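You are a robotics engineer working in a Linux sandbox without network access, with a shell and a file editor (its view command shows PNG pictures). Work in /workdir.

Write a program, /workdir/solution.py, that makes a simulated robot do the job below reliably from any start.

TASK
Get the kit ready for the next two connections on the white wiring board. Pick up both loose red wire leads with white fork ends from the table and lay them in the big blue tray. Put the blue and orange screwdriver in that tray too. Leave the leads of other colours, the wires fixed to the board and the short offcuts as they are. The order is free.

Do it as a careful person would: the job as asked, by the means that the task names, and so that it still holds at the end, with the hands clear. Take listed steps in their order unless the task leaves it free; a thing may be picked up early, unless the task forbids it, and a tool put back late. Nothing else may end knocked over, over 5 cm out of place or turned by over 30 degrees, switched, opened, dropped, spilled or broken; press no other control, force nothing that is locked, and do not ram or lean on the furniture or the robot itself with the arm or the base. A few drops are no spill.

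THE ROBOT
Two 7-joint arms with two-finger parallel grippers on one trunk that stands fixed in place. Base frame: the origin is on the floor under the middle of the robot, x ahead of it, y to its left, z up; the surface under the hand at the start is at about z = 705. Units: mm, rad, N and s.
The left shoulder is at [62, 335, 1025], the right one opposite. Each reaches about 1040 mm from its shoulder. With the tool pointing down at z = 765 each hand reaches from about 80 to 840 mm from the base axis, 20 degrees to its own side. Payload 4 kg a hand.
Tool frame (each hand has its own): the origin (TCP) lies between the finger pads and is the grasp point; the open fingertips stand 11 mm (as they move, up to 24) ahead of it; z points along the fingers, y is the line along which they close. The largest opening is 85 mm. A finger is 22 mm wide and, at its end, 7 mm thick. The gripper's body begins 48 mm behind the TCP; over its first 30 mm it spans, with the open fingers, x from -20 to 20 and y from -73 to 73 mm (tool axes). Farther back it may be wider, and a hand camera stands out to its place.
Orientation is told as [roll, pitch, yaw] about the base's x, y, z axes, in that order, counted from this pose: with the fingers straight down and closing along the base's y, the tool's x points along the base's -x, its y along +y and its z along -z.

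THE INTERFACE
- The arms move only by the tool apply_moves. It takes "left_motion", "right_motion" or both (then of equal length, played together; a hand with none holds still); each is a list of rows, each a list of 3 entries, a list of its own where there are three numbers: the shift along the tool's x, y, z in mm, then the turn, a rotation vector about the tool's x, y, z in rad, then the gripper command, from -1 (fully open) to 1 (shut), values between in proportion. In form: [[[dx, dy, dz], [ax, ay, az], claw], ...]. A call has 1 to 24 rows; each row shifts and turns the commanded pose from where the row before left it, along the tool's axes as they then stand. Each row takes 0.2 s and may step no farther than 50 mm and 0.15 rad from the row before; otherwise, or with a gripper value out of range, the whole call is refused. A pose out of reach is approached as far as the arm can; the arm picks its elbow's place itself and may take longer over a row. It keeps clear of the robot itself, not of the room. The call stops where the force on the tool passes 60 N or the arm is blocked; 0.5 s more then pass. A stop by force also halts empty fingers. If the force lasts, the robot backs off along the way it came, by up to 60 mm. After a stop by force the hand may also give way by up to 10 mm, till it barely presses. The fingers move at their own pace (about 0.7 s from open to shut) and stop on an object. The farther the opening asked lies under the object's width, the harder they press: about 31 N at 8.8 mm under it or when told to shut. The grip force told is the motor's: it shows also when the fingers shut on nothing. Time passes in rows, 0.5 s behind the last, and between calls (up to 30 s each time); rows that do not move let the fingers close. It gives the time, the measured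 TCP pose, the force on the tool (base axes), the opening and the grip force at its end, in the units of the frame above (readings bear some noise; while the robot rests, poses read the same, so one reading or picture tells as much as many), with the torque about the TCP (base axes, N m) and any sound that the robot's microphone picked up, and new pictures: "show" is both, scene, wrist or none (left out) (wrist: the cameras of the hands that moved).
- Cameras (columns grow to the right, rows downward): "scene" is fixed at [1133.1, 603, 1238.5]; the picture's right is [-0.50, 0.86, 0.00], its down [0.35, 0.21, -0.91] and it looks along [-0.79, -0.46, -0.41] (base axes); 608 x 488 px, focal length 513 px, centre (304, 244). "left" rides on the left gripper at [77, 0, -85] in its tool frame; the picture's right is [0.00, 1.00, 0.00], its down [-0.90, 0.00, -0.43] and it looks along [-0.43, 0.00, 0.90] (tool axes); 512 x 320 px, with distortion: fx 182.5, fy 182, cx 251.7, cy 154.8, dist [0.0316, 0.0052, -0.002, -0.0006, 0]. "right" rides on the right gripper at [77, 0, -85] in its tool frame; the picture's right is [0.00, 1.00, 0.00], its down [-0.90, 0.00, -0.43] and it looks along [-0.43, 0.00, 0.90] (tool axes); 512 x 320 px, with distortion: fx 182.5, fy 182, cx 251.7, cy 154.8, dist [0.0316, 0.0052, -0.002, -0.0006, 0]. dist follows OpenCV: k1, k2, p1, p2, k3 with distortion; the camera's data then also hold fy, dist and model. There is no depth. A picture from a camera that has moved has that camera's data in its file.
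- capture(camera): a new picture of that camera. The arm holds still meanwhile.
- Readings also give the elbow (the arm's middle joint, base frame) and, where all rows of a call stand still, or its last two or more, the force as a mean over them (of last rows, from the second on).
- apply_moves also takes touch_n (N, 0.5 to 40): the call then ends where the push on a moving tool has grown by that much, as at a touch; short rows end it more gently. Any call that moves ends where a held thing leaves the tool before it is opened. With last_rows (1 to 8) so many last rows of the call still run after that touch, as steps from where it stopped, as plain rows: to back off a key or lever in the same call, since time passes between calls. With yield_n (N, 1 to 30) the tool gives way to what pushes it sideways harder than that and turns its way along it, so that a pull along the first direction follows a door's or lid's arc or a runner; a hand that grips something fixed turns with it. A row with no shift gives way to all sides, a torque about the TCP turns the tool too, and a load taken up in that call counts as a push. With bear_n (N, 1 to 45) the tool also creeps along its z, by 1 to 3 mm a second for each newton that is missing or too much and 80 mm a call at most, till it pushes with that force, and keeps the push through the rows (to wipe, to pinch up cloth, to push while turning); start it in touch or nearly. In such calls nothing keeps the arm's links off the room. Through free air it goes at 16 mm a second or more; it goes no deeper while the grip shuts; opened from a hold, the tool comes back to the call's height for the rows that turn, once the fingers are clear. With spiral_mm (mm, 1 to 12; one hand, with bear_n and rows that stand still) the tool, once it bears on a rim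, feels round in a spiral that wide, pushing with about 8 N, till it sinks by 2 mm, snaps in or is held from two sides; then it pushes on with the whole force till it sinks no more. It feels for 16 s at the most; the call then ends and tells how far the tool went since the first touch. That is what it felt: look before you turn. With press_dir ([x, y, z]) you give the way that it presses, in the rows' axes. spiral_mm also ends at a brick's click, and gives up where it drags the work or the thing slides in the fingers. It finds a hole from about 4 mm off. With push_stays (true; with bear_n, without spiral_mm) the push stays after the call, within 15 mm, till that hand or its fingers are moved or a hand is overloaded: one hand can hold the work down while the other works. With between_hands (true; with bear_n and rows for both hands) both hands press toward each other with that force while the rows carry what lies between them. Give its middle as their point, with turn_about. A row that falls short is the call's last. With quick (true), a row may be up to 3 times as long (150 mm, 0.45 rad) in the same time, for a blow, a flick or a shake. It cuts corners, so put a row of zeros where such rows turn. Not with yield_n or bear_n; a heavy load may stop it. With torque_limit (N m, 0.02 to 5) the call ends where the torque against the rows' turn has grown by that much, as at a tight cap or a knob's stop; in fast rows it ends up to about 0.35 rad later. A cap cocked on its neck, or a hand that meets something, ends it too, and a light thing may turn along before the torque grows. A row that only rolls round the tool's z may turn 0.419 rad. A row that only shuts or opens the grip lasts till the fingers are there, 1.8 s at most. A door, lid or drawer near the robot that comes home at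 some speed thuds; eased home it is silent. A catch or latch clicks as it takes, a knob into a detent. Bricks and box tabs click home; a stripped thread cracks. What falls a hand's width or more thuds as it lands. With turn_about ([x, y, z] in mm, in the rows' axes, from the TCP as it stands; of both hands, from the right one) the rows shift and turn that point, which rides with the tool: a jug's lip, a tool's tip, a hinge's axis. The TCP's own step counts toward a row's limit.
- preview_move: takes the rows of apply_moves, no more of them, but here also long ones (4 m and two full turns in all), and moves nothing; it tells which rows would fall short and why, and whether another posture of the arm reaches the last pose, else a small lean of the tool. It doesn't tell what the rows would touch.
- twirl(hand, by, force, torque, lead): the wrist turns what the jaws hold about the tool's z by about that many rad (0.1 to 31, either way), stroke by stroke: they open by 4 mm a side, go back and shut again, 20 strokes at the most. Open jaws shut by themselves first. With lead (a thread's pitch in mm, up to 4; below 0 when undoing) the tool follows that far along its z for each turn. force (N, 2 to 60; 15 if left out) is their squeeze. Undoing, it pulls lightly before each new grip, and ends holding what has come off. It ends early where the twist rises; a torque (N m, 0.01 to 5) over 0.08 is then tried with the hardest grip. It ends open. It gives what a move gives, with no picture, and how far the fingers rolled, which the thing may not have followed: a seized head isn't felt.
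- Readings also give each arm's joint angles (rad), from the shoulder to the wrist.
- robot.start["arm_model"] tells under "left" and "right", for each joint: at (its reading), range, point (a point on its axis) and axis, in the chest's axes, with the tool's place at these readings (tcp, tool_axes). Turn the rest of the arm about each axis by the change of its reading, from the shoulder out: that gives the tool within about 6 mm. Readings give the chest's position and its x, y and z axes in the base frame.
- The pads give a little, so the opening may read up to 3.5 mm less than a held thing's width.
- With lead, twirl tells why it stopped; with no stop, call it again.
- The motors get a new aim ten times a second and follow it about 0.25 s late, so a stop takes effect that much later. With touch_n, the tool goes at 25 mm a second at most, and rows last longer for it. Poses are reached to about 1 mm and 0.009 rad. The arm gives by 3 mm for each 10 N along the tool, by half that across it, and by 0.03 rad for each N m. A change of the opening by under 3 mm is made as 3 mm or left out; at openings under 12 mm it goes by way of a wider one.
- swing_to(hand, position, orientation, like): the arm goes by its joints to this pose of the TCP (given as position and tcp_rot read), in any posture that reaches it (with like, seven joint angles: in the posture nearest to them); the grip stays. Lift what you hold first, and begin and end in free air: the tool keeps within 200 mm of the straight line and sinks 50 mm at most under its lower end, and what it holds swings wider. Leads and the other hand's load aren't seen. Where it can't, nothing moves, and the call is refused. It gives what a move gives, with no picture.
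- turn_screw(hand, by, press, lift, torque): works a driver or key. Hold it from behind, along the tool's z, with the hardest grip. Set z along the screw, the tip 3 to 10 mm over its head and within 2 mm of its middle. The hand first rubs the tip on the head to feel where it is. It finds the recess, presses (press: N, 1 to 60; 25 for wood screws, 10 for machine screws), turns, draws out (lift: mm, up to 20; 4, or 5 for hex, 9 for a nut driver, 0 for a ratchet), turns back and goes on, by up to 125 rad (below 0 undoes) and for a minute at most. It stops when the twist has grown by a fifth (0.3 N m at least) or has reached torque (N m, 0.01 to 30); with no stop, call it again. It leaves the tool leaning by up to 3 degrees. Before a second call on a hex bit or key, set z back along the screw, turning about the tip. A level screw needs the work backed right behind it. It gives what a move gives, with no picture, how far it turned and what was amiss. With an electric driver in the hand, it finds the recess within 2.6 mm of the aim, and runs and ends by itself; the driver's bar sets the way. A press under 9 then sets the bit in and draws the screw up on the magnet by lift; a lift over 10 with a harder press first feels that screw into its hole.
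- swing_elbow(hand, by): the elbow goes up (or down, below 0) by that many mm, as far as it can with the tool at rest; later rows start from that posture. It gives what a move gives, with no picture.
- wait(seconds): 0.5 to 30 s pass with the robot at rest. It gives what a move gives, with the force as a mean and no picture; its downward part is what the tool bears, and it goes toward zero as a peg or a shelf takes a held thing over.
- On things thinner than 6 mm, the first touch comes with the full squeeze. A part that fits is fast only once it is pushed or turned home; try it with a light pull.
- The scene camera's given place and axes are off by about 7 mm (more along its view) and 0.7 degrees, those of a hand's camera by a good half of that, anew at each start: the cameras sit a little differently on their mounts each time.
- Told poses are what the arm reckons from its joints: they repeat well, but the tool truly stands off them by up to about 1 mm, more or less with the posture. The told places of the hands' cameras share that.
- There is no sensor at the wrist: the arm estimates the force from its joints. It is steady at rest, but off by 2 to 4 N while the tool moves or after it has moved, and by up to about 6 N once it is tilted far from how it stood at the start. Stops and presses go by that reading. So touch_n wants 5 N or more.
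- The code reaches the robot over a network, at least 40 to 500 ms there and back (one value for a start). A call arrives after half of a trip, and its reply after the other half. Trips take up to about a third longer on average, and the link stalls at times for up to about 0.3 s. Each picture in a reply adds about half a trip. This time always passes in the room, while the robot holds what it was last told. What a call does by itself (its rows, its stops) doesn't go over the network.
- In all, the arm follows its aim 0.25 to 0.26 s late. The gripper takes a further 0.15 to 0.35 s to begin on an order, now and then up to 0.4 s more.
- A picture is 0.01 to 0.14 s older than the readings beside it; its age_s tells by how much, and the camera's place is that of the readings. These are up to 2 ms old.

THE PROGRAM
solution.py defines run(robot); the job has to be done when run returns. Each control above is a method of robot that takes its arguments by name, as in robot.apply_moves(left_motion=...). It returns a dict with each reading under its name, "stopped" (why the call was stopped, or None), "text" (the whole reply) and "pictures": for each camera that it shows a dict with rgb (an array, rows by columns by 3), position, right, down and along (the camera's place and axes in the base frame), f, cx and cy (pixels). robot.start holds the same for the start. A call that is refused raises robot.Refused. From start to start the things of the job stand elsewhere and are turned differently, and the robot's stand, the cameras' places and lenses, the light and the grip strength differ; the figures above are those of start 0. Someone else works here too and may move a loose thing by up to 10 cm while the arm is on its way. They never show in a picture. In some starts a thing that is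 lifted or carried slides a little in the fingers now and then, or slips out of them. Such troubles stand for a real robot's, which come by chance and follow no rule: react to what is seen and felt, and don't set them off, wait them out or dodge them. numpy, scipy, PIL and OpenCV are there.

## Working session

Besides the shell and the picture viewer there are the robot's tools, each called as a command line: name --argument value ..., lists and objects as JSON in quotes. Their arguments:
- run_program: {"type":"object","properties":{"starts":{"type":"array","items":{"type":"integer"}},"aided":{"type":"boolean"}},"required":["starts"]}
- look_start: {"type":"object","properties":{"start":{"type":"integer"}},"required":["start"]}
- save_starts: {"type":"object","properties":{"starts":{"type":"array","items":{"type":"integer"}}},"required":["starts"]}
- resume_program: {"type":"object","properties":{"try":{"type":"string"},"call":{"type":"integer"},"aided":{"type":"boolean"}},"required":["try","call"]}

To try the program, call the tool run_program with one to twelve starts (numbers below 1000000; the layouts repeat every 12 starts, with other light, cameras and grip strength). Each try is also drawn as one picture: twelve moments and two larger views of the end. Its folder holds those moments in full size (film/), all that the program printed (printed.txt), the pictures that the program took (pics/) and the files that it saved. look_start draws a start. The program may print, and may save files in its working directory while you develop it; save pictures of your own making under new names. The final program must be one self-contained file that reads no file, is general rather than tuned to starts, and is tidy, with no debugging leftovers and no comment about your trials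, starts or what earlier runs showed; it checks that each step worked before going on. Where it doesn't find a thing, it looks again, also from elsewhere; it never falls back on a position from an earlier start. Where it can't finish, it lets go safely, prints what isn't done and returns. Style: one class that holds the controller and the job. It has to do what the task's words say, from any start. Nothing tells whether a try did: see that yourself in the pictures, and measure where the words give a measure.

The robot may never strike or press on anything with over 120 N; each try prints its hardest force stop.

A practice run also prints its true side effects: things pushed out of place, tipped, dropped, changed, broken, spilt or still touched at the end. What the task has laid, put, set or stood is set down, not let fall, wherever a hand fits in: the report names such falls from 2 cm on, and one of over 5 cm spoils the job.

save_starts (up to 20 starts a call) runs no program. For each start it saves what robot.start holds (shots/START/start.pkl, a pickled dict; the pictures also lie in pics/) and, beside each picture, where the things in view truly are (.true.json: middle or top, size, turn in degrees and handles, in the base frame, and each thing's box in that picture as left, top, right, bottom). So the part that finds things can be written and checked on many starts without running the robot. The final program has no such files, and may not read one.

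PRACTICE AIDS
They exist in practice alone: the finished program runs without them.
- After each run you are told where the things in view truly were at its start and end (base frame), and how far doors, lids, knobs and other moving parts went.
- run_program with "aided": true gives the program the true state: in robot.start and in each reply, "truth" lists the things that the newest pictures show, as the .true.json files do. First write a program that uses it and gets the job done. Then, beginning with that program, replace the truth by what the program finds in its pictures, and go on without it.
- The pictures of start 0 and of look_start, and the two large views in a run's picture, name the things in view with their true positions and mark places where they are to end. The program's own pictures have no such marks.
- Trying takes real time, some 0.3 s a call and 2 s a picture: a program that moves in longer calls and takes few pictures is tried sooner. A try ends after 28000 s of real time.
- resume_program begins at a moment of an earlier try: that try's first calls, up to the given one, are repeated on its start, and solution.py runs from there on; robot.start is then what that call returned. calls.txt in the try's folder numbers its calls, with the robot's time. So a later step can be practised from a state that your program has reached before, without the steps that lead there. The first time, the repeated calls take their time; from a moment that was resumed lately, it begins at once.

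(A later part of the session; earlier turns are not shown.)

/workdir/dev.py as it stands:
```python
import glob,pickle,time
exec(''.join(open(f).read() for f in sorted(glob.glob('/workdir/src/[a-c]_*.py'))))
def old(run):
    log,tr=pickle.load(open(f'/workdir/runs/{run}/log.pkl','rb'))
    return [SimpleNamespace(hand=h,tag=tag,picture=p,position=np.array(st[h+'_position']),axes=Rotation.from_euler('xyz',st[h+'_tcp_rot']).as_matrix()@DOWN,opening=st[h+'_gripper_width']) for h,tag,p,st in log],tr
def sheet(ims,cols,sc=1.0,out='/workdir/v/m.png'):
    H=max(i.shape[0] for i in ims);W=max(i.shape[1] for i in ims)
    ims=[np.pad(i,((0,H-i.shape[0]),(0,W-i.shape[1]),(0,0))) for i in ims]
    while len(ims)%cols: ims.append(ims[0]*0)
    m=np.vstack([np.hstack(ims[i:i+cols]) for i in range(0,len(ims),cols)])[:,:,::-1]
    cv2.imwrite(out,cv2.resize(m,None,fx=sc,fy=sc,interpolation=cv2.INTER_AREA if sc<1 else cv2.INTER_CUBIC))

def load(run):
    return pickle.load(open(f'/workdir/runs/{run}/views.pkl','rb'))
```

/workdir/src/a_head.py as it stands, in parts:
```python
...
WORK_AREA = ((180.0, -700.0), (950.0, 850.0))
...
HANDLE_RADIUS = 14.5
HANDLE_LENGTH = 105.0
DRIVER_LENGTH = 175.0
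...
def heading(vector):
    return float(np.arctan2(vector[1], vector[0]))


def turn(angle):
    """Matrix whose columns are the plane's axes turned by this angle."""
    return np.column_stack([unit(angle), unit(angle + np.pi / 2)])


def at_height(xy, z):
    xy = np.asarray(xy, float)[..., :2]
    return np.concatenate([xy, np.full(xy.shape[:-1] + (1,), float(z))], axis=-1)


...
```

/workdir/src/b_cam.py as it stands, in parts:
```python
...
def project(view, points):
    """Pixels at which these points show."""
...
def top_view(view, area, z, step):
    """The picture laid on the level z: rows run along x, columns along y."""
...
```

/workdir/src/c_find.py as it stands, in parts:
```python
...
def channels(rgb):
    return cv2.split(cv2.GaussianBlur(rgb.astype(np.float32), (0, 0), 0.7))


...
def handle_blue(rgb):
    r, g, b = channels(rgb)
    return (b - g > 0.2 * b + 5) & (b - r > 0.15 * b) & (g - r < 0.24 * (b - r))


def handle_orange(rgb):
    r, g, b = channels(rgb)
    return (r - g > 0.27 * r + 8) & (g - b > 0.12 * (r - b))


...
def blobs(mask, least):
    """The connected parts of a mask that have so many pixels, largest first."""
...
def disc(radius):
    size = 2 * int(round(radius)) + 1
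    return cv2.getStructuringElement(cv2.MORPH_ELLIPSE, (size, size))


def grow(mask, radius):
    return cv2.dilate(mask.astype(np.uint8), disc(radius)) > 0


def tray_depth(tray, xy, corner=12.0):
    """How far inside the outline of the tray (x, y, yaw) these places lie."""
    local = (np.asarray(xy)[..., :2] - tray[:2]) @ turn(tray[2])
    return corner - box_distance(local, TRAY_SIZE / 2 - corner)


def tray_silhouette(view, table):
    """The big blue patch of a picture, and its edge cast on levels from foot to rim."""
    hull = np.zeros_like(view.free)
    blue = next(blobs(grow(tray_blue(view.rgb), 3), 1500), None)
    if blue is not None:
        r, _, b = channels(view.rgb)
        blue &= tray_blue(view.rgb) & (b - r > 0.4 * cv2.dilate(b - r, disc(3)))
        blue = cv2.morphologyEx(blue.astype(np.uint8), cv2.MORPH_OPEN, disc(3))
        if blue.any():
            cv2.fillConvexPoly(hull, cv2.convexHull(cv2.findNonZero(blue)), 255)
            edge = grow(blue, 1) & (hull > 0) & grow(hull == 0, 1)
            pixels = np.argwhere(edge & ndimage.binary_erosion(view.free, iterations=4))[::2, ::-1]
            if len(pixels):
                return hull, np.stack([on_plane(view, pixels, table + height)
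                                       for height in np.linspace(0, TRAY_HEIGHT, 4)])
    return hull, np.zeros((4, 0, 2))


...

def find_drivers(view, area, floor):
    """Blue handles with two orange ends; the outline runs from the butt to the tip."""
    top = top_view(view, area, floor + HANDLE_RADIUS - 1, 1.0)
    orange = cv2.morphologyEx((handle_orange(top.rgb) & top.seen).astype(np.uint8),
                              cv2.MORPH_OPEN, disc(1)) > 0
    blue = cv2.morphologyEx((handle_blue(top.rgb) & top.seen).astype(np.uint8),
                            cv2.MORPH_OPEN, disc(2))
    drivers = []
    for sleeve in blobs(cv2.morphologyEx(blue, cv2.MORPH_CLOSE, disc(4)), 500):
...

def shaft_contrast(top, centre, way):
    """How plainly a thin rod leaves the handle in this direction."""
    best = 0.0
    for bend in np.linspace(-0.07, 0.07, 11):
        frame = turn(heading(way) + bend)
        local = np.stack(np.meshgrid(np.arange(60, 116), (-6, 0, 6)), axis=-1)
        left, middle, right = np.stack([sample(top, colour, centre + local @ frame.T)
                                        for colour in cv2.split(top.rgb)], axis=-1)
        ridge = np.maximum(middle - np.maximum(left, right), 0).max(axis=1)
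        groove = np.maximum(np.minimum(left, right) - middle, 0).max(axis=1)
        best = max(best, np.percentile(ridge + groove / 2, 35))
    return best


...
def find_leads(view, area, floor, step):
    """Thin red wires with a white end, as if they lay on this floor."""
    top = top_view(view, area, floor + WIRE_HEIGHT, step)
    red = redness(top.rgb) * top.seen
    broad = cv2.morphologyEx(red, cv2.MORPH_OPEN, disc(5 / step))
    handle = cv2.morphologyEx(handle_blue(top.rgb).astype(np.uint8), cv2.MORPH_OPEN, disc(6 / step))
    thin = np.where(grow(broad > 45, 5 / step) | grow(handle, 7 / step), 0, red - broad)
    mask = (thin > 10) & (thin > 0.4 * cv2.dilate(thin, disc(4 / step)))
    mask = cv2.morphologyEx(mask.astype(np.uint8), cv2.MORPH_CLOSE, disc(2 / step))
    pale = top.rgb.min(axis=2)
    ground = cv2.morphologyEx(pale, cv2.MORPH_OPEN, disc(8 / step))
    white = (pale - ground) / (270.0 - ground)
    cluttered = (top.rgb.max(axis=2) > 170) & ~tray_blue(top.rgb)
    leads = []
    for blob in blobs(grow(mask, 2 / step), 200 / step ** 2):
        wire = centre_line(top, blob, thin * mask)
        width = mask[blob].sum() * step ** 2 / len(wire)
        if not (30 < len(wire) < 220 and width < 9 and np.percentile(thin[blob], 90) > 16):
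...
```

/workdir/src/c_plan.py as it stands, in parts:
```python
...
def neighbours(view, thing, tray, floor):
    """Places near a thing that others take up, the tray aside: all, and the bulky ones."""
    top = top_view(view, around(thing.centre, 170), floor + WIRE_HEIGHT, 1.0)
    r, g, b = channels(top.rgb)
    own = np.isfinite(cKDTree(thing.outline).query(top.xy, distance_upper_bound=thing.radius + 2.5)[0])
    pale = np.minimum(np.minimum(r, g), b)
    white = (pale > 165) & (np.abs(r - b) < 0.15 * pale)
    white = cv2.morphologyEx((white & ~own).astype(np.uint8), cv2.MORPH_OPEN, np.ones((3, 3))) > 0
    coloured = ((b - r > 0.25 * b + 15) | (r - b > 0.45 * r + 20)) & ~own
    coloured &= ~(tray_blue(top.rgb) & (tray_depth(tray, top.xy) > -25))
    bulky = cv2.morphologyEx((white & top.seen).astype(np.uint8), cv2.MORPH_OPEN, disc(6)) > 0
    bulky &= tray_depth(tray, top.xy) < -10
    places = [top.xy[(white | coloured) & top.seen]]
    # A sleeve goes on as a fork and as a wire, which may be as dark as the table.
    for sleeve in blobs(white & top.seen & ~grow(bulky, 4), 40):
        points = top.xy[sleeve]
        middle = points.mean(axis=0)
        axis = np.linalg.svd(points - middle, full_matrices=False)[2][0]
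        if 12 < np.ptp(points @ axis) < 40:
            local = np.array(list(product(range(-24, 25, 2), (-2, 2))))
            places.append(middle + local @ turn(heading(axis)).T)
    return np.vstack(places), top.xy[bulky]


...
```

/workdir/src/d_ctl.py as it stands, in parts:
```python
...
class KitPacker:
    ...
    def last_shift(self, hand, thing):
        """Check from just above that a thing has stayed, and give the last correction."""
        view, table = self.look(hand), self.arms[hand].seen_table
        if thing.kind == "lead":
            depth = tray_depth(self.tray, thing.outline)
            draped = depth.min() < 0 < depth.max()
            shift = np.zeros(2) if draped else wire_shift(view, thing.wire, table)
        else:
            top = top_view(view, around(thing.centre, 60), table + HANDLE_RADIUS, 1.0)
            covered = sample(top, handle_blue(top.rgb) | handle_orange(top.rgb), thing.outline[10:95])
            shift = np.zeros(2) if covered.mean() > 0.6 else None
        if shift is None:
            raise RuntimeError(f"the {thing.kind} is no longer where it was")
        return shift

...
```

```bash
cd /workdir && python3 - <<'EOF'
s=open('src/c_find.py').read()
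s=s.replace('''def handle_orange(rgb):
    r, g, b = channels(rgb)
    return (r - g > 0.27 * r + 8) & (g - b > 0.12 * (r - b))
''','''def handle_orange(rgb, saturation):
    r, g, b = channels(rgb)
    return (r - g > saturation * r + 8) & (g - b > 0.12 * (r - b))
''')
a=s.index('def find_drivers'); b=s.index('def shaft_contrast')
s=s[:a]+'''def long_axis(points):
    """The middle of a cloud of points, and the axes along and across it."""
    middle = points.mean(axis=0)
    return middle, turn(heading(np.linalg.svd(points - middle, full_matrices=False)[2][0]))


def find_drivers(view, area, floor):
    """Blue handles with two orange ends, which look pale in a bright picture."""
    top = top_view(view, area, floor + HANDLE_RADIUS - 1, 1.0)
    blue = closed(opened(handle_blue(top.rgb) & top.seen, 2), 4)
    drivers = []
    for sleeve in blobs(blue, 500):
        fits = [fit_driver(top, sleeve, saturation) for saturation in (0.27, 0.17, 0.08)]
        fits = [fit for fit in fits if fit is not None]
        if fits:
            drivers.append(max(fits, key=lambda fit: 1.0 if fit.whole else fit.score))
    return drivers


def fit_driver(top, sleeve, saturation):
    """The screwdriver that has this blue sleeve, with an outline from butt to tip; or None."""
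    middle, frame = long_axis(top.xy[sleeve])
    aside = np.abs((top.xy - middle) @ frame[:, 1])
    near = top.seen & grow(sleeve, 24) & (aside < aside[sleeve].max() + 2)
    orange = opened(handle_orange(top.rgb, saturation) & near, 1)
    handle = next(blobs(opened(closed(sleeve | orange, 4), 4), 1200), None)
    if handle is None:
        return None
    middle, frame = long_axis(top.xy[handle])
    along, across = ((top.xy[handle] - middle) @ frame).T
    length, half_way = np.ptp(along), (along.max() + along.min()) / 2
    ends = [np.sum(orange[handle] & (sign * (along - half_way) > length / 4)) for sign in (1, -1)]
    if not (80 < length < 130 and 18 < np.ptp(across) < 55 and min(ends) > 60):
        return None
    centre = middle + half_way * frame[:, 0]
    forward = max(frame[:, 0], -frame[:, 0], key=lambda way: shaft_contrast(top, centre, way))
    line = centre + np.outer(np.arange(DRIVER_LENGTH + 1) - HANDLE_LENGTH / 2, forward)
    return SimpleNamespace(
        kind="screwdriver", centre=centre, forward=forward, outline=line, radius=HANDLE_RADIUS,
        amount=1.0, whole=length > 97 and top.seen[grow(handle, 4)].all(),
        score=1 - abs(length - HANDLE_LENGTH) / HANDLE_LENGTH)


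'''+s[b:]
s=s.replace('''def tray_depth(''','''def opened(mask, radius):
    return cv2.morphologyEx(mask.astype(np.uint8), cv2.MORPH_OPEN, disc(radius)) > 0


def closed(mask, radius):
    return cv2.morphologyEx(mask.astype(np.uint8), cv2.MORPH_CLOSE, disc(radius)) > 0


def tray_depth(''',1)
s=s.replace('''        blue = cv2.morphologyEx(blue.astype(np.uint8), cv2.MORPH_OPEN, disc(3))
        if blue.any():
            cv2.fillConvexPoly(hull, cv2.convexHull(cv2.findNonZero(blue)), 255)''','''        blue = opened(blue, 3)
        if blue.any():
            cv2.fillConvexPoly(hull, cv2.convexHull(cv2.findNonZero(blue.astype(np.uint8))), 255)''')
s=s.replace('''    handle = cv2.morphologyEx(handle_blue(top.rgb).astype(np.uint8), cv2.MORPH_OPEN, disc(6 / step))
''','''    handle = opened(handle_blue(top.rgb), 6 / step)
''')
s=s.replace('''    mask = (thin > 10) & (thin > 0.4 * cv2.dilate(thin, disc(4 / step)))
    mask = cv2.morphologyEx(mask.astype(np.uint8), cv2.MORPH_CLOSE, disc(2 / step))
''','''    mask = closed((thin > 10) & (thin > 0.4 * cv2.dilate(thin, disc(4 / step))), 2 / step)
''')
open('src/c_find.py','w').write(s)
s=open('src/c_plan.py').read()
s=s.replace('''    bulky = cv2.morphologyEx((white & top.seen).astype(np.uint8), cv2.MORPH_OPEN, disc(6)) > 0
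    bulky &= tray_depth(tray, top.xy) < -10
''','''    bulky = opened(white & top.seen, 6) & (tray_depth(tray, top.xy) < -10)
''')
s=s.replace('''        points = top.xy[sleeve]
        middle = points.mean(axis=0)
        axis = np.linalg.svd(points - middle, full_matrices=False)[2][0]
        if 12 < np.ptp(points @ axis) < 40:
            local = np.array(list(product(range(-24, 25, 2), (-2, 2))))
            places.append(middle + local @ turn(heading(axis)).T)
''','''        middle, frame = long_axis(top.xy[sleeve])
        if 12 < np.ptp(top.xy[sleeve] @ frame[:, 0]) < 40:
            places.append(middle + list(product(range(-24, 25, 2), (-2, 2))) @ frame.T)
''')
open('src/c_plan.py','w').write(s)
s=open('src/d_ctl.py').read()
s=s.replace("handle_orange(top.rgb), thing","handle_orange(top.rgb, 0.17), thing")
open('src/d_ctl.py','w').write(s)
EOF
cat > t4.py <<'EOF'
from dev import *
for run in ('006_start11','006_start2'):
    views,arms,tray,cont=load(run)
    for t,c,v in views:
        t0=time.time()
        print(run,t,c,[(d.centre.round(1).tolist(),round(heading(d.forward),2),d.whole,round(d.score,2)) for d in find_drivers(v,WORK_AREA,706)],round(time.time()-t0,2))
EOF
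python3 t4.py
```

```text
006_start11 24.4 survey [] 0.45
006_start11 24.4 survey [([385.6, -418.6], 1.83, np.True_, np.float64(0.99))] 0.41
006_start11 24.4 survey [] 0.33
006_start11 24.4 survey [] 0.13
006_start11 30.4 right [([385.7, -418.9], 1.83, np.True_, np.float64(0.99))] 0.43
006_start11 39.6 right [([383.5, -413.7], 1.82, np.True_, np.float64(0.93))] 0.4
006_start11 54.0 right [] 0.41
006_start11 69.3 right [([531.9, -124.6], 2.69, np.True_, np.float64(0.97))] 0.45
006_start11 93.8 survey [] 0.35
006_start11 93.8 survey [] 0.31
006_start11 93.8 survey [([531.2, -125.1], 2.69, np.True_, np.float64(0.93))] 0.63
006_start11 93.8 survey [] 0.2
006_start11 99.8 left [] 0.13
006_start11 105.1 left [] 0.13
006_start11 117.6 left [] 0.33
006_start11 133.3 left [([531.7, -123.6], 2.68, np.True_, np.float64(0.96))] 0.35
006_start11 136.7 left [] 0.13
006_start11 141.5 left [] 0.13
006_start11 153.9 left [([526.5, -121.0], 2.69, np.False_, np.float64(0.94))] 0.39
006_start11 168.5 left [([532.9, -124.8], 2.68, np.True_, np.float64(0.97))] 0.35
006_start2 21.9 survey [([475.9, -423.6], 3.12, np.True_, np.float64(0.99))] 0.48
006_start2 21.9 survey [([476.0, -422.6], 3.14, np.True_, np.float64(0.99))] 0.42
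006_start2 21.9 survey [] 0.13
006_start2 21.9 survey [([474.4, -419.3], -3.09, np.False_, np.float64(1.0))] 0.41
006_start2 26.6 right [([475.0, -422.2], 3.14, np.True_, np.float64(0.99))] 0.4
006_start2 32.0 right [([471.0, -421.9], -3.14, np.True_, np.float64(0.93))] 0.41
006_start2 43.3 right [] 0.39
006_start2 56.6 right [([456.0, -301.0], 3.07, np.True_, np.float64(0.98))] 0.4
006_start2 79.6 survey [] 0.12
006_start2 79.6 survey [] 0.33
006_start2 79.6 survey [] 0.13
006_start2 79.6 survey [] 0.13
006_start2 85.1 left [] 0.13
006_start2 91.3 left [] 0.13
006_start2 102.4 left [([447.3, -300.6], 3.09, np.True_, np.float64(0.98))] 0.42
006_start2 115.5 left [([455.0, -300.1], 3.07, np.True_, np.float64(0.97))] 0.42
006_start2 119.9 left [] 0.14
006_start2 126.5 left [] 0.13
006_start2 139.7 left [] 0.33
006_start2 151.6 left [([455.6, -300.0], 3.07, np.True_, np.float64(0.97))] 0.35
```

```bash
cd /workdir && cat src/[a-d]_*.py dbg.py > solution.py && python3 -c "import solution"
```

```text
(no output)
```

run_program --starts '[24,25,27,28,29,30]'

```text
start 24: the program ran to its end; ended at 141 s after 76 calls; force stops 0; side effects: none; picture: runs/007_start24/film.png
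truly, at the start (base frame, mm): fork lead middle [649.0, 109.0, 709.0], turned 110.0 degrees; lead tray middle [407.0, -83.0, 720.0], turned 157.0 degrees; fork lead middle [372.0, 556.0, 708.0], turned -129.0 degrees; cross-head screwdriver middle [467.0, -303.0, 719.0], turned -165.0 degrees; right brass pad middle [601.0, 366.0, 749.0], slid to 0.0 (shut 0.0, open 0.0); left brass pad middle [601.0, 410.0, 749.0], slid to 0.0 (shut 0.0, open 0.0); test button middle [641.0, 407.0, 752.0], slid to -0.0 (shut 0.0, open 3.0); tester relay base middle [635.0, 452.0, 760.0], slid to 0.0 (shut 0.0, open 0.0); tester dial middle [601.0, 504.0, 757.0], turned to 0.0 degrees (shut 0.0, open 80.0); relay tester middle [635.0, 440.0, 726.0], turned 90.0 degrees; nine volt battery middle [671.0, 502.0, 773.0], turned 90.0 degrees; battery holder middle [671.0, 502.0, 753.0], slid to 0.0 (shut 0.0, open 0.0); plug-in relay middle [735.0, -133.0, 767.0], turned 90.0 degrees; board wire middle [733.0, -81.0, 770.0], turned 90.0 degrees; yellow wire length middle [751.0, -112.0, 771.0], turned to -0.0 degrees (shut 0.0, open 110.0); short clear terminal cover middle [721.0, -77.0, 750.0], turned 90.0 degrees
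truly, at the end (base frame, mm): fork lead middle [481.0, -61.0, 711.0], turned 40.0 degrees; lead tray middle [407.0, -83.0, 720.0], turned 157.0 degrees; fork lead middle [327.0, -25.0, 710.0], turned -108.0 degrees; cross-head screwdriver middle [401.0, -127.0, 721.0], turned 157.0 degrees; red wire length middle [386.0, -37.0, 711.0], turned to 1.2 degrees (shut 0.0, open 110.0); red wire length middle [356.0, -49.0, 710.0], turned to 0.3 degrees (shut 0.0, open 110.0); red wire length middle [454.0, -70.0, 711.0], turned to 0.2 degrees (shut 0.0, open 110.0); red wire length middle [318.0, 6.0, 709.0], turned to 2.8 degrees (shut 0.0, open 110.0); red wire length middle [509.0, -77.0, 712.0], turned to 7.5 degrees (shut 0.0, open 110.0); red wire length middle [522.0, -109.0, 713.0], turned to 0.0 degrees (shut 0.0, open 110.0); eighth rear base first high rear screw middle [715.0, -59.0, 743.0], turned to 0.0 degrees (shut 0.0, open 1440.0); seventh rear base third low rear screw middle [704.0, -99.0, 733.0], turned to 0.0 degrees (shut 0.0, open 1440.0); seventh rear base first low rear screw middle [704.0, -113.0, 733.0], turned to 0.0 degrees (shut 0.0, open 1440.0); yellow wire length middle [745.0, -54.0, 767.0], turned to 0.0 degrees (shut 0.0, open 110.0); eighth rear relay base middle [735.0, -49.0, 738.0], slid to -0.0 (shut 0.0, open 0.0); plug-in relay middle [735.0, -133.0, 767.0], turned 90.0 degrees
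truly, parts that move: right brass pad slides from 0 (shut) to 0 (open) mm: 0 at the start, 0 to 0 on the way, 0 at the end; left brass pad slides from 0 (shut) to 0 (open) mm: 0 at the start, 0 to 0 on the way, 0 at the end; test button slides from 0 (shut) to 3 (open) mm: -0 at the start, -0 to -0 on the way, -0 at the end; tester relay base slides from 0 (shut) to 0 (open) mm: 0 at the start, 0 to 0 on the way, 0 at the end; tester dial turns from 0 (shut) to 80 (open) degrees: 0 at the start, 0 to 0 on the way, 0 at the end; battery holder slides from 0 (shut) to 0 (open) mm: 0 at the start, 0 to 0 on the way, 0 at the end; yellow wire length turns from 0 (shut) to 110 (open) degrees: -0 at the start, -0 to -0 on the way, 0 at the end; red wire length turns from 0 (shut) to 110 (open) degrees: 0 at the start, 0 to 0 on the way, 0 at the end
Both red leads and the screwdriver lie in the tray.

start 25: the program ran to its end; ended at 183 s after 84 calls; force stops 0; side effects: none; picture: runs/007_start25/film.png
truly, at the start (base frame, mm): fork lead middle [665.0, 106.0, 709.0], turned 38.0 degrees; lead tray middle [328.0, -34.0, 720.0], turned 80.0 degrees; fork lead middle [355.0, 213.0, 708.0], turned -24.0 degrees; cross-head screwdriver middle [402.0, -323.0, 719.0], turned -57.0 degrees; long clear terminal cover middle [717.0, -255.0, 750.0], turned 90.0 degrees; plug-in relay middle [735.0, -321.0, 767.0], turned 90.0 degrees; right brass pad middle [601.0, 366.0, 749.0], slid to 0.0 (shut 0.0, open 0.0); board wire middle [756.0, -209.0, 766.0], turned 90.0 degrees; board wire middle [759.0, -265.0, 757.0], turned 90.0 degrees; plug-in relay middle [735.0, -368.0, 767.0], turned 90.0 degrees; blue wire length middle [752.0, -171.0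, 767.0], turned to -0.0 degrees (shut 0.0, open 110.0); plug-in relay middle [735.0, -133.0, 767.0], turned 90.0 degrees; board wire middle [767.0, -258.0, 760.0], turned 90.0 degrees; left brass pad middle [601.0, 410.0, 749.0], slid to 0.0 (shut 0.0, open 0.0); fourth rear relay base middle [735.0, -190.0, 738.0], slid to -0.0 (shut 0.0, open 0.0); third rear relay base middle [735.0, -321.0, 739.0], slid to -0.0 (shut 0.0, open 0.0)
truly, at the end (base frame, mm): fork lead middle [370.0, -113.0, 711.0], turned -57.0 degrees; lead tray middle [328.0, -34.0, 720.0], turned 80.0 degrees; fork lead middle [309.0, 75.0, 710.0], turned 154.0 degrees; cross-head screwdriver middle [327.0, -40.0, 722.0], turned 80.0 degrees; red wire length middle [290.0, 18.0, 711.0], turned to 1.3 degrees (shut 0.0, open 110.0); red wire length middle [282.0, 49.0, 710.0], turned to -0.4 degrees (shut 0.0, open 110.0); red wire length middle [342.0, 80.0, 709.0], turned to 2.1 degrees (shut 0.0, open 110.0); red wire length middle [364.0, -84.0, 711.0], turned to 1.6 degrees (shut 0.0, open 110.0); red wire length middle [317.0, -148.0, 712.0], turned to -1.2 degrees (shut 0.0, open 110.0); red wire length middle [351.0, -138.0, 712.0], turned to 5.9 degrees (shut 0.0, open 110.0)
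truly, parts that move: right brass pad slides from 0 (shut) to 0 (open) mm: 0 at the start, 0 to 0 on the way, 0 at the end; blue wire length turns from 0 (shut) to 110 (open) degrees: -0 at the start, -0 to -0 on the way, 0 at the end; left brass pad slides from 0 (shut) to 0 (open) mm: 0 at the start, 0 to 0 on the way, 0 at the end; fourth rear relay base slides from 0 (shut) to 0 (open) mm: -0 at the start, -0 to -0 on the way, -0 at the end; third rear relay base slides from 0 (shut) to 0 (open) mm: -0 at the start, -0 to -0 on the way, -0 at the end; black wire length turns from 0 (shut) to 110 (open) degrees: -0 at the start, -0 to -0 on the way, 0 at the end; tester dial turns from 0 (shut) to 80 (open) degrees: 0 at the start, 0 to 0 on the way, 0 at the end; blue wire length turns from 0 (shut) to 110 (open) degrees: -0 at the start, -0 to -0 on the way, -0 at the end
Trying the screwdriver again: the tray is not where it was
Both red leads and the screwdriver lie in the tray.

start 27: the program ran to its end; ended at 169 s after 82 calls; force stops 0; side effects: none; picture: runs/007_start27/film.png
truly, at the start (base frame, mm): fork lead middle [689.0, 243.0, 709.0], turned 93.0 degrees; lead tray middle [495.0, 0.0, 720.0], turned -86.0 degrees; fork lead middle [355.0, 194.0, 708.0], turned -25.0 degrees; cross-head screwdriver middle [490.0, -312.0, 719.0], turned -50.0 degrees; right brass pad middle [601.0, 416.0, 749.0], slid to 0.0 (shut 0.0, open 0.0); left brass pad middle [601.0, 460.0, 749.0], slid to 0.0 (shut 0.0, open 0.0); test button middle [641.0, 457.0, 752.0], slid to -0.0 (shut 0.0, open 3.0); tester relay base middle [635.0, 502.0, 760.0], slid to 0.0 (shut 0.0, open 0.0); relay tester middle [635.0, 490.0, 726.0],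 turned 90.0 degrees; nine volt battery middle [671.0, 552.0, 773.0], turned 90.0 degrees; tester dial middle [601.0, 554.0, 757.0], turned to 0.0 degrees (shut 0.0, open 80.0); battery holder middle [671.0, 552.0, 753.0], slid to 0.0 (shut 0.0, open 0.0); blue wire length middle [693.0, 234.0, 707.0], turned to 0.2 degrees (shut 0.0, open 110.0); red wire length middle [715.0, 243.0, 710.0], turned to -0.0 degrees (shut 0.0, open 110.0); red wire length middle [679.0, 215.0, 709.0], turned to -0.0 degrees (shut 0.0, open 110.0); yellow wire length middle [738.0, 251.0, 707.0], turned to 0.0 degrees (shut 0.0, open 110.0)
truly, at the end (base frame, mm): fork lead middle [552.0, -67.0, 711.0], turned -12.0 degrees; lead tray middle [496.0, -1.0, 720.0], turned -86.0 degrees; fork lead middle [464.0, 101.0, 710.0], turned 157.0 degrees; cross-head screwdriver middle [493.0, -8.0, 721.0], turned 93.0 degrees; red wire length middle [447.0, 42.0, 712.0], turned to 0.3 degrees (shut 0.0, open 110.0); red wire length middle [438.0, 73.0, 710.0], turned to -0.2 degrees (shut 0.0, open 110.0); red wire length middle [529.0, -51.0, 721.0], turned to 29.3 degrees (shut 0.0, open 110.0); red wire length middle [496.0, 107.0, 709.0], turned to 1.2 degrees (shut 0.0, open 110.0); red wire length middle [516.0, -108.0, 712.0], turned to -1.3 degrees (shut 0.0, open 110.0); red wire length middle [547.0, -92.0, 711.0], turned to 0.1 degrees (shut 0.0, open 110.0); short clear terminal cover middle [721.0, -28.0, 750.0], turned 90.0 degrees; board wire middle [733.0, -31.0, 770.0], turned 90.0 degrees; eighth rear relay base middle [735.0, 1.0, 738.0], slid to -0.0 (shut 0.0, open 0.0); plug-in relay middle [735.0, -83.0, 767.0], turned 90.0 degrees; seventh rear relay base middle [735.0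, -57.0, 738.0], slid to -0.0 (shut 0.0, open 0.0); sixth rear relay base middle [735.0, -83.0, 739.0], slid to 0.0 (shut 0.0, open 0.0)
truly, parts that move: right brass pad slides from 0 (shut) to 0 (open) mm: 0 at the start, 0 to 0 on the way, 0 at the end; left brass pad slides from 0 (shut) to 0 (open) mm: 0 at the start, 0 to 0 on the way, 0 at the end; test button slides from 0 (shut) to 3 (open) mm: -0 at the start, -0 to -0 on the way, -0 at the end; tester relay base slides from 0 (shut) to 0 (open) mm: 0 at the start, 0 to 0 on the way, 0 at the end; tester dial turns from 0 (shut) to 80 (open) degrees: 0 at the start, 0 to 0 on the way, 0 at the end; battery holder slides from 0 (shut) to 0 (open) mm: 0 at the start, 0 to 0 on the way, 0 at the end; blue wire length turns from 0 (shut) to 110 (open) degrees: 0.2 at the start, 0 to 0.2 on the way, 0.2 at the end; red wire length turns from 0 (shut) to 110 (open) degrees: -0 at the start, -0 to -0 on the way, 0 at the end
Trying the screwdriver again: the tray is not where it was
Both red leads and the screwdriver lie in the tray.

start 28: the program ran to its end; ended at 185 s after 83 calls; force stops 0; side effects: none; picture: runs/007_start28/film.png
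truly, at the start (base frame, mm): fork lead middle [705.0, 82.0, 709.0], turned -155.0 degrees; lead tray middle [547.0, -121.0, 720.0], turned -77.0 degrees; fork lead middle [395.0, 409.0, 708.0], turned 120.0 degrees; cross-head screwdriver middle [368.0, -437.0, 719.0], turned -86.0 degrees; right brass pad middle [651.0, 316.0, 749.0], slid to 0.0 (shut 0.0, open 0.0); left brass pad middle [651.0, 360.0, 749.0], slid to 0.0 (shut 0.0, open 0.0); test button middle [691.0, 357.0, 752.0], slid to -0.0 (shut 0.0, open 3.0); red wire length middle [695.0, 106.0, 710.0], turned to 0.0 degrees (shut 0.0, open 110.0); red wire length middle [712.0, 136.0, 712.0], turned to -0.0 degrees (shut 0.0, open 110.0); red wire length middle [424.0, 395.0, 707.0], turned to 0.0 degrees (shut 0.0, open 110.0); tester relay base middle [685.0, 402.0, 760.0], slid to 0.0 (shut 0.0, open 0.0); red wire length middle [350.0, 370.0, 710.0], turned to 0.0 degrees (shut 0.0, open 110.0); relay tester middle [685.0, 390.0, 726.0], turned 90.0 degrees; blue wire length middle [743.0, 135.0, 707.0], turned to 0.8 degrees (shut 0.0, open 110.0); tester dial middle [651.0, 454.0, 757.0], turned to 0.0 degrees (shut 0.0, open 80.0); red wire length middle [358.0, 401.0, 708.0], turned to -0.0 degrees (shut 0.0, open 110.0)
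truly, at the end (base frame, mm): fork lead middle [584.0, -42.0, 711.0], turned -105.0 degrees; lead tray middle [543.0, -117.0, 720.0], turned -77.0 degrees; fork lead middle [595.0, -217.0, 710.0], turned -13.0 degrees; cross-head screwdriver middle [540.0, -113.0, 722.0], turned -71.0 degrees; red wire length middle [523.0, -28.0, 713.0], turned to -0.6 degrees (shut 0.0, open 110.0); red wire length middle [553.0, -46.0, 712.0], turned to 4.9 degrees (shut 0.0, open 110.0); red wire length middle [602.0, -157.0, 712.0], turned to -1.3 degrees (shut 0.0, open 110.0); red wire length middle [564.0, -229.0, 709.0], turned to 2.1 degrees (shut 0.0, open 110.0); red wire length middle [616.0, -186.0, 710.0], turned to -2.2 degrees (shut 0.0, open 110.0); red wire length middle [599.0, -18.0, 711.0], turned to 2.0 degrees (shut 0.0, open 110.0); short clear terminal cover middle [771.0, -127.0, 750.0], turned 90.0 degrees; board wire middle [783.0, -131.0, 770.0], turned 90.0 degrees; plug-in relay middle [785.0, -183.0, 767.0], turned 90.0 degrees; yellow wire length middle [795.0, -104.0, 767.0], turned to 0.0 degrees (shut 0.0, open 110.0); eighth rear relay base middle [785.0, -98.0, 738.0], slid to -0.0 (shut 0.0, open 0.0); seventh rear relay base middle [785.0, -156.0, 738.0], slid to -0.0 (shut 0.0, open 0.0)
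truly, parts that move: right brass pad slides from 0 (shut) to 0 (open) mm: 0 at the start, 0 to 0 on the way, 0 at the end; left brass pad slides from 0 (shut) to 0 (open) mm: 0 at the start, 0 to 0 on the way, 0 at the end; test button slides from 0 (shut) to 3 (open) mm: -0 at the start, -0 to -0 on the way, -0 at the end; red wire length turns from 0 (shut) to 110 (open) degrees: 0 at the start, 0 to 0 on the way, 0 at the end; red wire length turns from 0 (shut) to 110 (open) degrees: -0 at the start, -0 to -0 on the way, -0 at the end; red wire length turns from 0 (shut) to 110 (open) degrees: 0 at the start, 0 to 0 on the way, 0 at the end; tester relay base slides from 0 (shut) to 0 (open) mm: 0 at the start, 0 to 0 on the way, 0 at the end; red wire length turns from 0 (shut) to 110 (open) degrees: 0 at the start, 0 to 0 on the way, 0 at the end
Trying the screwdriver again: the tray is not where it was
Both red leads and the screwdriver lie in the tray.

start 29: the program ran to its end; ended at 135 s after 76 calls; force stops 0; side effects: none; picture: runs/007_start29/film.png
truly, at the start (base frame, mm): fork lead middle [662.0, 247.0, 709.0], turned -86.0 degrees; lead tray middle [523.0, 46.0, 720.0], turned -97.0 degrees; fork lead middle [390.0, 476.0, 708.0], turned 66.0 degrees; cross-head screwdriver middle [421.0, -301.0, 719.0], turned -162.0 degrees; left brass pad middle [601.0, 460.0, 749.0], slid to 0.0 (shut 0.0, open 0.0); right brass pad middle [601.0, 416.0, 749.0], slid to 0.0 (shut 0.0, open 0.0); tester relay base middle [635.0, 502.0, 760.0], slid to 0.0 (shut 0.0, open 0.0); test button middle [641.0, 457.0, 752.0], slid to -0.0 (shut 0.0, open 3.0); tester dial middle [601.0, 554.0, 757.0], turned to 0.0 degrees (shut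 0.0, open 80.0); nine volt battery middle [671.0, 552.0, 773.0], turned 90.0 degrees; relay tester middle [635.0, 490.0, 726.0], turned 90.0 degrees; battery holder middle [671.0, 552.0, 753.0], slid to 0.0 (shut 0.0, open 0.0); red wire length middle [396.0, 444.0, 707.0], turned to 0.0 degrees (shut 0.0, open 110.0); red wire length middle [362.0, 500.0, 708.0], turned to -0.0 degrees (shut 0.0, open 110.0); red wire length middle [332.0, 488.0, 710.0], turned to 0.0 degrees (shut 0.0, open 110.0); red wire length middle [613.0, 272.0, 711.0], turned to 0.0 degrees (shut 0.0, open 110.0)
truly, at the end (base frame, mm): fork lead middle [560.0, 90.0, 712.0], turned -93.0 degrees; lead tray middle [523.0, 46.0, 720.0], turned -97.0 degrees; fork lead middle [562.0, -36.0, 710.0], turned 17.0 degrees; cross-head screwdriver middle [478.0, 38.0, 721.0], turned -97.0 degrees; red wire length middle [502.0, 94.0, 734.0], turned to -1.5 degrees (shut 0.0, open 110.0); red wire length middle [531.0, 81.0, 721.0], turned to 4.6 degrees (shut 0.0, open 110.0); red wire length middle [538.0, 20.0, 712.0], turned to 1.3 degrees (shut 0.0, open 110.0); red wire length middle [573.0, 115.0, 711.0], turned to -3.5 degrees (shut 0.0, open 110.0); red wire length middle [564.0, 1.0, 710.0], turned to -0.3 degrees (shut 0.0, open 110.0); red wire length middle [541.0, -61.0, 709.0], turned to 1.4 degrees (shut 0.0, open 110.0); short clear terminal cover middle [721.0, -27.0, 750.0], turned 90.0 degrees; board wire middle [733.0, -31.0, 770.0], turned 90.0 degrees; black wire length middle [704.0, 172.0, 707.0], turned to 0.0 degrees (shut 0.0, open 110.0); yellow wire length middle [745.0, -4.0, 767.0], turned to 0.0 degrees (shut 0.0, open 110.0); eighth rear relay base middle [735.0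, 1.0, 738.0], slid to -0.0 (shut 0.0, open 0.0); board wire middle [754.0, -22.0, 761.0], turned 90.0 degrees
truly, parts that move: left brass pad slides from 0 (shut) to 0 (open) mm: 0 at the start, 0 to 0 on the way, 0 at the end; right brass pad slides from 0 (shut) to 0 (open) mm: 0 at the start, 0 to 0 on the way, 0 at the end; tester relay base slides from 0 (shut) to 0 (open) mm: 0 at the start, 0 to 0 on the way, 0 at the end; test button slides from 0 (shut) to 3 (open) mm: -0 at the start, -0 to -0 on the way, -0 at the end; tester dial turns from 0 (shut) to 80 (open) degrees: 0 at the start, 0 to 0 on the way, 0 at the end; battery holder slides from 0 (shut) to 0 (open) mm: 0 at the start, 0 to 0 on the way, 0 at the end; red wire length turns from 0 (shut) to 110 (open) degrees: 0 at the start, 0 to 0 on the way, 0 at the end; red wire length turns from 0 (shut) to 110 (open) degrees: -0 at the start, -0 to -0 on the way, 0 at the end
Both red leads and the screwdriver lie in the tray.

start 30: the program ran to its end; ended at 173 s after 83 calls; force stops 0; side effects: none; picture: runs/007_start30/film.png
truly, at the start (base frame, mm): fork lead middle [728.0, 237.0, 709.0], turned -144.0 degrees; lead tray middle [508.0, 22.0, 720.0], turned -110.0 degrees; fork lead middle [595.0, 314.0, 708.0], turned 61.0 degrees; cross-head screwdriver middle [468.0, -326.0, 719.0], turned -12.0 degrees; red wire length middle [598.0, 282.0, 707.0], turned to 0.0 degrees (shut 0.0, open 110.0); red wire length middle [538.0, 332.0, 710.0], turned to 0.0 degrees (shut 0.0, open 110.0); red wire length middle [569.0, 341.0, 708.0], turned to -0.0 degrees (shut 0.0, open 110.0); right brass pad middle [701.0, 366.0, 749.0], slid to 0.0 (shut 0.0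, open 0.0); red wire length middle [714.0, 258.0, 710.0], turned to 0.0 degrees (shut 0.0, open 110.0); left brass pad middle [701.0, 410.0, 749.0], slid to 0.0 (shut 0.0, open 0.0); red wire length middle [724.0, 291.0, 711.0], turned to 0.0 degrees (shut 0.0, open 110.0); test button middle [741.0, 407.0, 752.0], slid to -0.0 (shut 0.0, open 3.0); red wire length middle [757.0, 244.0, 709.0], turned to 0.1 degrees (shut 0.0, open 110.0); tester relay base middle [735.0, 452.0, 760.0], slid to 0.0 (shut 0.0, open 0.0); relay tester middle [735.0, 440.0, 726.0], turned 90.0 degrees; tester dial middle [701.0, 504.0, 757.0], turned to 0.0 degrees (shut 0.0, open 80.0)
truly, at the end (base frame, mm): fork lead middle [532.0, -72.0, 711.0], turned -66.0 degrees; lead tray middle [508.0, 22.0, 720.0], turned -110.0 degrees; fork lead middle [517.0, 127.0, 710.0], turned 134.0 degrees; cross-head screwdriver middle [503.0, 16.0, 722.0], turned 71.0 degrees; red wire length middle [479.0, 80.0, 712.0], turned to 1.2 degrees (shut 0.0, open 110.0); red wire length middle [482.0, 112.0, 710.0], turned to -0.3 degrees (shut 0.0, open 110.0); red wire length middle [530.0, -44.0, 711.0], turned to 1.9 degrees (shut 0.0, open 110.0); red wire length middle [475.0, -98.0, 712.0], turned to -2.3 degrees (shut 0.0, open 110.0); red wire length middle [510.0, -94.0, 711.0], turned to 4.4 degrees (shut 0.0, open 110.0); red wire length middle [549.0, 120.0, 709.0], turned to 1.4 degrees (shut 0.0, open 110.0); black wire length middle [804.0, 122.0, 707.0], turned to 0.0 degrees (shut 0.0, open 110.0); short clear terminal cover middle [821.0, -78.0, 750.0], turned 90.0 degrees; board wire middle [833.0, -81.0, 770.0], turned 90.0 degrees; blue wire length middle [793.0, 184.0, 707.0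], turned to 0.0 degrees (shut 0.0, open 110.0); eighth rear relay base middle [835.0, -49.0, 738.0], slid to -0.0 (shut 0.0, open 0.0); yellow wire length middle [845.0, -54.0, 767.0], turned to 0.0 degrees (shut 0.0, open 110.0)
truly, parts that move: red wire length turns from 0 (shut) to 110 (open) degrees: 0 at the start, 0 to 0 on the way, 0 at the end; red wire length turns from 0 (shut) to 110 (open) degrees: 0 at the start, 0 to 0 on the way, 0 at the end; red wire length turns from 0 (shut) to 110 (open) degrees: -0 at the start, -0 to -0 on the way, -0 at the end; right brass pad slides from 0 (shut) to 0 (open) mm: 0 at the start, 0 to 0 on the way, 0 at the end; red wire length turns from 0 (shut) to 110 (open) degrees: 0 at the start, 0 to 0 on the way, 0 at the end; left brass pad slides from 0 (shut) to 0 (open) mm: 0 at the start, 0 to 0 on the way, 0 at the end; red wire length turns from 0 (shut) to 110 (open) degrees: 0 at the start, 0 to 0 on the way, 0 at the end; test button slides from 0 (shut) to 3 (open) mm: -0 at the start, -0 to -0 on the way, -0 at the end
Trying the screwdriver again: the tray is not where it was
Both red leads and the screwdriver lie in the tray.
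```

```bash
cd /workdir && cut -c1-200 runs/007_start28/log.txt | sed -n 16,62p; cat > t4.py <<'EOF'
from dev import *
ims=[]
for run in ('007_start25','007_start27','007_start28','007_start30'):
    views,arms,tray,cont=load(run)
    k=[i for i,x in enumerate(views) if x[1]=='scene'][0]
    for i in (k-2,k+1):
        v=views[i][2]; hull,o=tray_silhouette(v,705)
        im=v.rgb.copy(); im[grow(hull>0,1)&(hull==0)]=(0,255,0)
        for p,d in zip(project(v,at_height(o[0],705)),np.abs(tray_depth(tray,o).max(axis=0))): cv2.circle(im,(int(p[0]),int(p[1])),1,(255,255,0) if d<8 else (255,0,0))
        ims.append(im)
sheet(ims,2,1.0)
EOF
python3 t4.py
```

```text
  23.4   inspect [right,screwdriver,[363.34, -401.22]] 
  23.4     move [right,[358.22, -347.59, 798.22],93.19,-4.62,0.20]  -> None tip [358.1, -347.7, 798.5] w 85.1 q [0.4, 0.4, 0.3, 2.3, 0.2, 0.4, -1.8] 
  29.4     look [right]  #4 -> {} tip [358.1, -347.7, 798.5] w 85.1 q [0.4, 0.4, 0.3, 2.3, 0.2, 0.4, -1.8] 
  29.4     find_things [{},[[133.34, -631.22],[593.34, -171.22]],705.04,0.70]  -> [{kind=screwdriver centre=[364.44, -399.0] amount=1.00 whole=True score=0.99}]  
  29.4   pick [right,{},{kind=screwdriver centre=[364.44, -399.0] amount=1.00 whole=True score=0.99}] 
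  29.4     plan_driver_grip [{kind=screwdriver centre=[364.44, -399.0] amount=1.00 whole=True score=0.99},[543.65, -123.83, 1.8],[]]  -> {cost=0.00 xy=[363.89, -391.02] line=-1.50 opening=52.00}  
  29.4     move [right,[363.89, -391.02],95.00,-4.64]  -> None tip [364.7, -391.4, 799.8] w 52.4 q [-0.2, 0.4, 0.1, 2.3, -0.1, 0.5, -1.2] 
  31.7     move [right,[363.89, -391.02],45] [[speed,120.00]] -> None tip [364.2, -391.0, 750.1] w 52.4 q [-0.2, 0.5, 0.0, 2.3, -0.1, 0.3, -1.2] 
  33.4       look [right]  #5 -> {} tip [364.2, -391.0, 750.1] w 52.4 q [-0.2, 0.5, 0.0, 2.3, -0.1, 0.3, -1.2] 
  33.4     last_shift [right,{kind=screwdriver centre=[364.44, -399.0] amount=1.00 whole=True score=0.99}]  -> [0.0, 0.0] tip [364.2, -391.0, 750.1] w 52.4 q [-0.2, 0.5, 0.0, 2.3, -0.1, 0.3, -1.2] 
  33.4     move [right,[363.89, -391.02],18] [[speed,60.00]] -> None tip [363.9, -391.1, 723.0] w 52.0 q [-0.2, 0.6, 0.0, 2.3, -0.1, 0.2, -1.2] 
  35.5     to_height [right,-18] [[speed,12.00],[feel,True]] -> True tip [364.8, -391.3, 701.7] w 52.4 q [-0.2, 0.7, 0.0, 2.3, -0.1, 0.1, -1.2] 
  38.5     to_height [right,2.50] [[speed,30.00]] -> False tip [363.9, -391.2, 707.7] w 52.4 q [-0.2, 0.7, 0.0, 2.3, -0.1, 0.1, -1.2] 
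  39.9     set_fingers [right,0.00]  -> None tip [363.8, -391.2, 707.6] w 28.4 q [-0.2, 0.7, 0.0, 2.3, -0.1, 0.1, -1.2] 
  41.5     to_height [right,45.00] [[speed,50.00]] -> False tip [364.3, -391.0, 749.8] w 28.4 q [-0.2, 0.5, 0.1, 2.3, -0.1, 0.3, -1.2] 
  43.6   place [right,{kind=screwdriver}] 
  43.6     choose_place [right,{kind=screwdriver}]  -> [[495.89, -104.24],-4.48] tip [364.3, -391.0, 749.8] w 28.4 q [-0.2, 0.5, 0.1, 2.3, -0.1, 0.3, -1.2] 
  43.6     plan_way [{kind=screwdriver},[364.3, -391.05],[495.89, -104.24],[]]  -> [[364.3, -391.05],45.00]  
  43.6     choose_place [right,{kind=screwdriver}]  -> [[495.89, -104.24],-4.48] tip [364.3, -391.0, 749.8] w 28.4 q [-0.2, 0.5, 0.1, 2.3, -0.1, 0.3, -1.2] 
  43.6     move [right,[495.89, -104.24],45.00,-4.48] [[speed,160.00]] -> None tip [495.7, -104.0, 749.6] w 28.4 q [0.6, 0.8, 0.1, 1.7, -0.1, 0.7, -1.7] 
  47.0       look [right]  #6 -> {} tip [495.7, -104.0, 749.6] w 28.4 q [0.6, 0.8, 0.1, 1.7, -0.1, 0.7, -1.7] 
  47.0       look [left]  #7 -> {} tip [399.3, 579.5, 975.6] w 85.1 q [-0.6, 0.5, 0.3, 1.4, -0.4, 1.6, -0.6] 
  47.0       find_tray [[{},{}],705.04]  -> None  
  47.0       look [scene]  #8 -> {}  
  47.0       find_tray [[{},{},{}],705.04]  -> None  
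  47.0       move [right,[495.72, -103.97, 749.62],105.00] [[speed,150.00]] -> None tip [496.1, -104.4, 810.3] w 28.4 q [0.6, 0.7, 0.2, 1.6, -0.1, 0.8, -1.7] 
  50.2       move [right,[528.68, -72.08, 923.21],218.19,-4.43,0.20]  -> None tip [528.8, -72.2, 923.0] w 28.4 q [0.8, 0.7, 0.3, 1.3, 0.0, 1.3, -1.8] 
  52.0       look [right]  #9 -> {} tip [528.8, -72.2, 923.0] w 28.4 q [0.8, 0.7, 0.3, 1.3, 0.0, 1.3, -1.8] 
  52.0       find_tray [[{}],705.04]  -> None  
  47.0     tray_has_stayed [right]  RAISED the tray is not where it was
  43.6   place [right,{kind=screwdriver}]  RAISED the tray is not where it was
  52.0   free_hand [right] 
  52.0     to_height [right,-18] [[speed,12.00],[feel,True]] -> True tip [528.4, -70.2, 714.3] w 28.4 q [0.7, 0.9, 0.2, 1.5, 0.0, 0.8, -1.9] 
  74.0     set_fingers [right,43.40]  -> None tip [528.4, -70.2, 714.3] w 43.6 q [0.7, 0.9, 0.2, 1.5, 0.0, 0.8, -1.9] 
  75.4     move [right,[528.36, -70.18, 714.28],105.00] [[speed,150.00]] -> None tip [527.6, -67.3, 809.9] w 43.6 q [0.6, 0.7, 0.1, 1.5, -0.1, 0.9, -1.7] 
  77.4   look_in_tray [right] 
  77.4     move [right,[489.9, -120.12, 843.21],138.19,-3.21,0.20]  -> None tip [489.6, -118.1, 843.3] w 84.8 q [0.5, 0.5, -0.1, 1.9, 0.3, 0.6, -0.8] 
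  80.5     look [right]  #10 -> {} tip [489.6, -118.1, 843.3] w 84.8 q [0.5, 0.5, -0.1, 1.9, 0.3, 0.6, -0.8] 
  80.5     find_tray [[{}],705.04]  -> [542.44, -119.44, 1.79]  
  80.5     find_things [{},[[282.44, -379.44],[802.44, 140.56]],707.04,0.80]  -> [{kind=screwdriver centre=[530.69, -81.08] amount=1.00 whole=True score=0.97}]  
  80.5 lacking [screwdriver]  -> 0  
  80.5 lacking [lead]  -> 2  
  80.5 fetch [lead] 
  80.5   move [right,[400.00,-580.00],270,-4.71] [[tilt,-0.40]] -> None tip [399.0, -578.7, 975.6] w 84.8 q [-0.7, 0.5, 0.2, 1.4, -0.3, 1.6, -0.6] 
  85.0   survey [left] 
  85.0     move [left,[490,280],200,1.41,0.00]  -> None tip [489.7, 279.1, 905.2] w 85.1 q [-0.2, 0.5, -0.4, 1.7, 0.2, 1.0, 1.4] 
  92.3     move [left,[460,300],280,2.75,0.10]  -> None tip [460.0, 299.6, 985.2] w 85.1 q [-0.1, 0.2, -0.2, 1.8, 0.0, 1.1, 0.3] 
```

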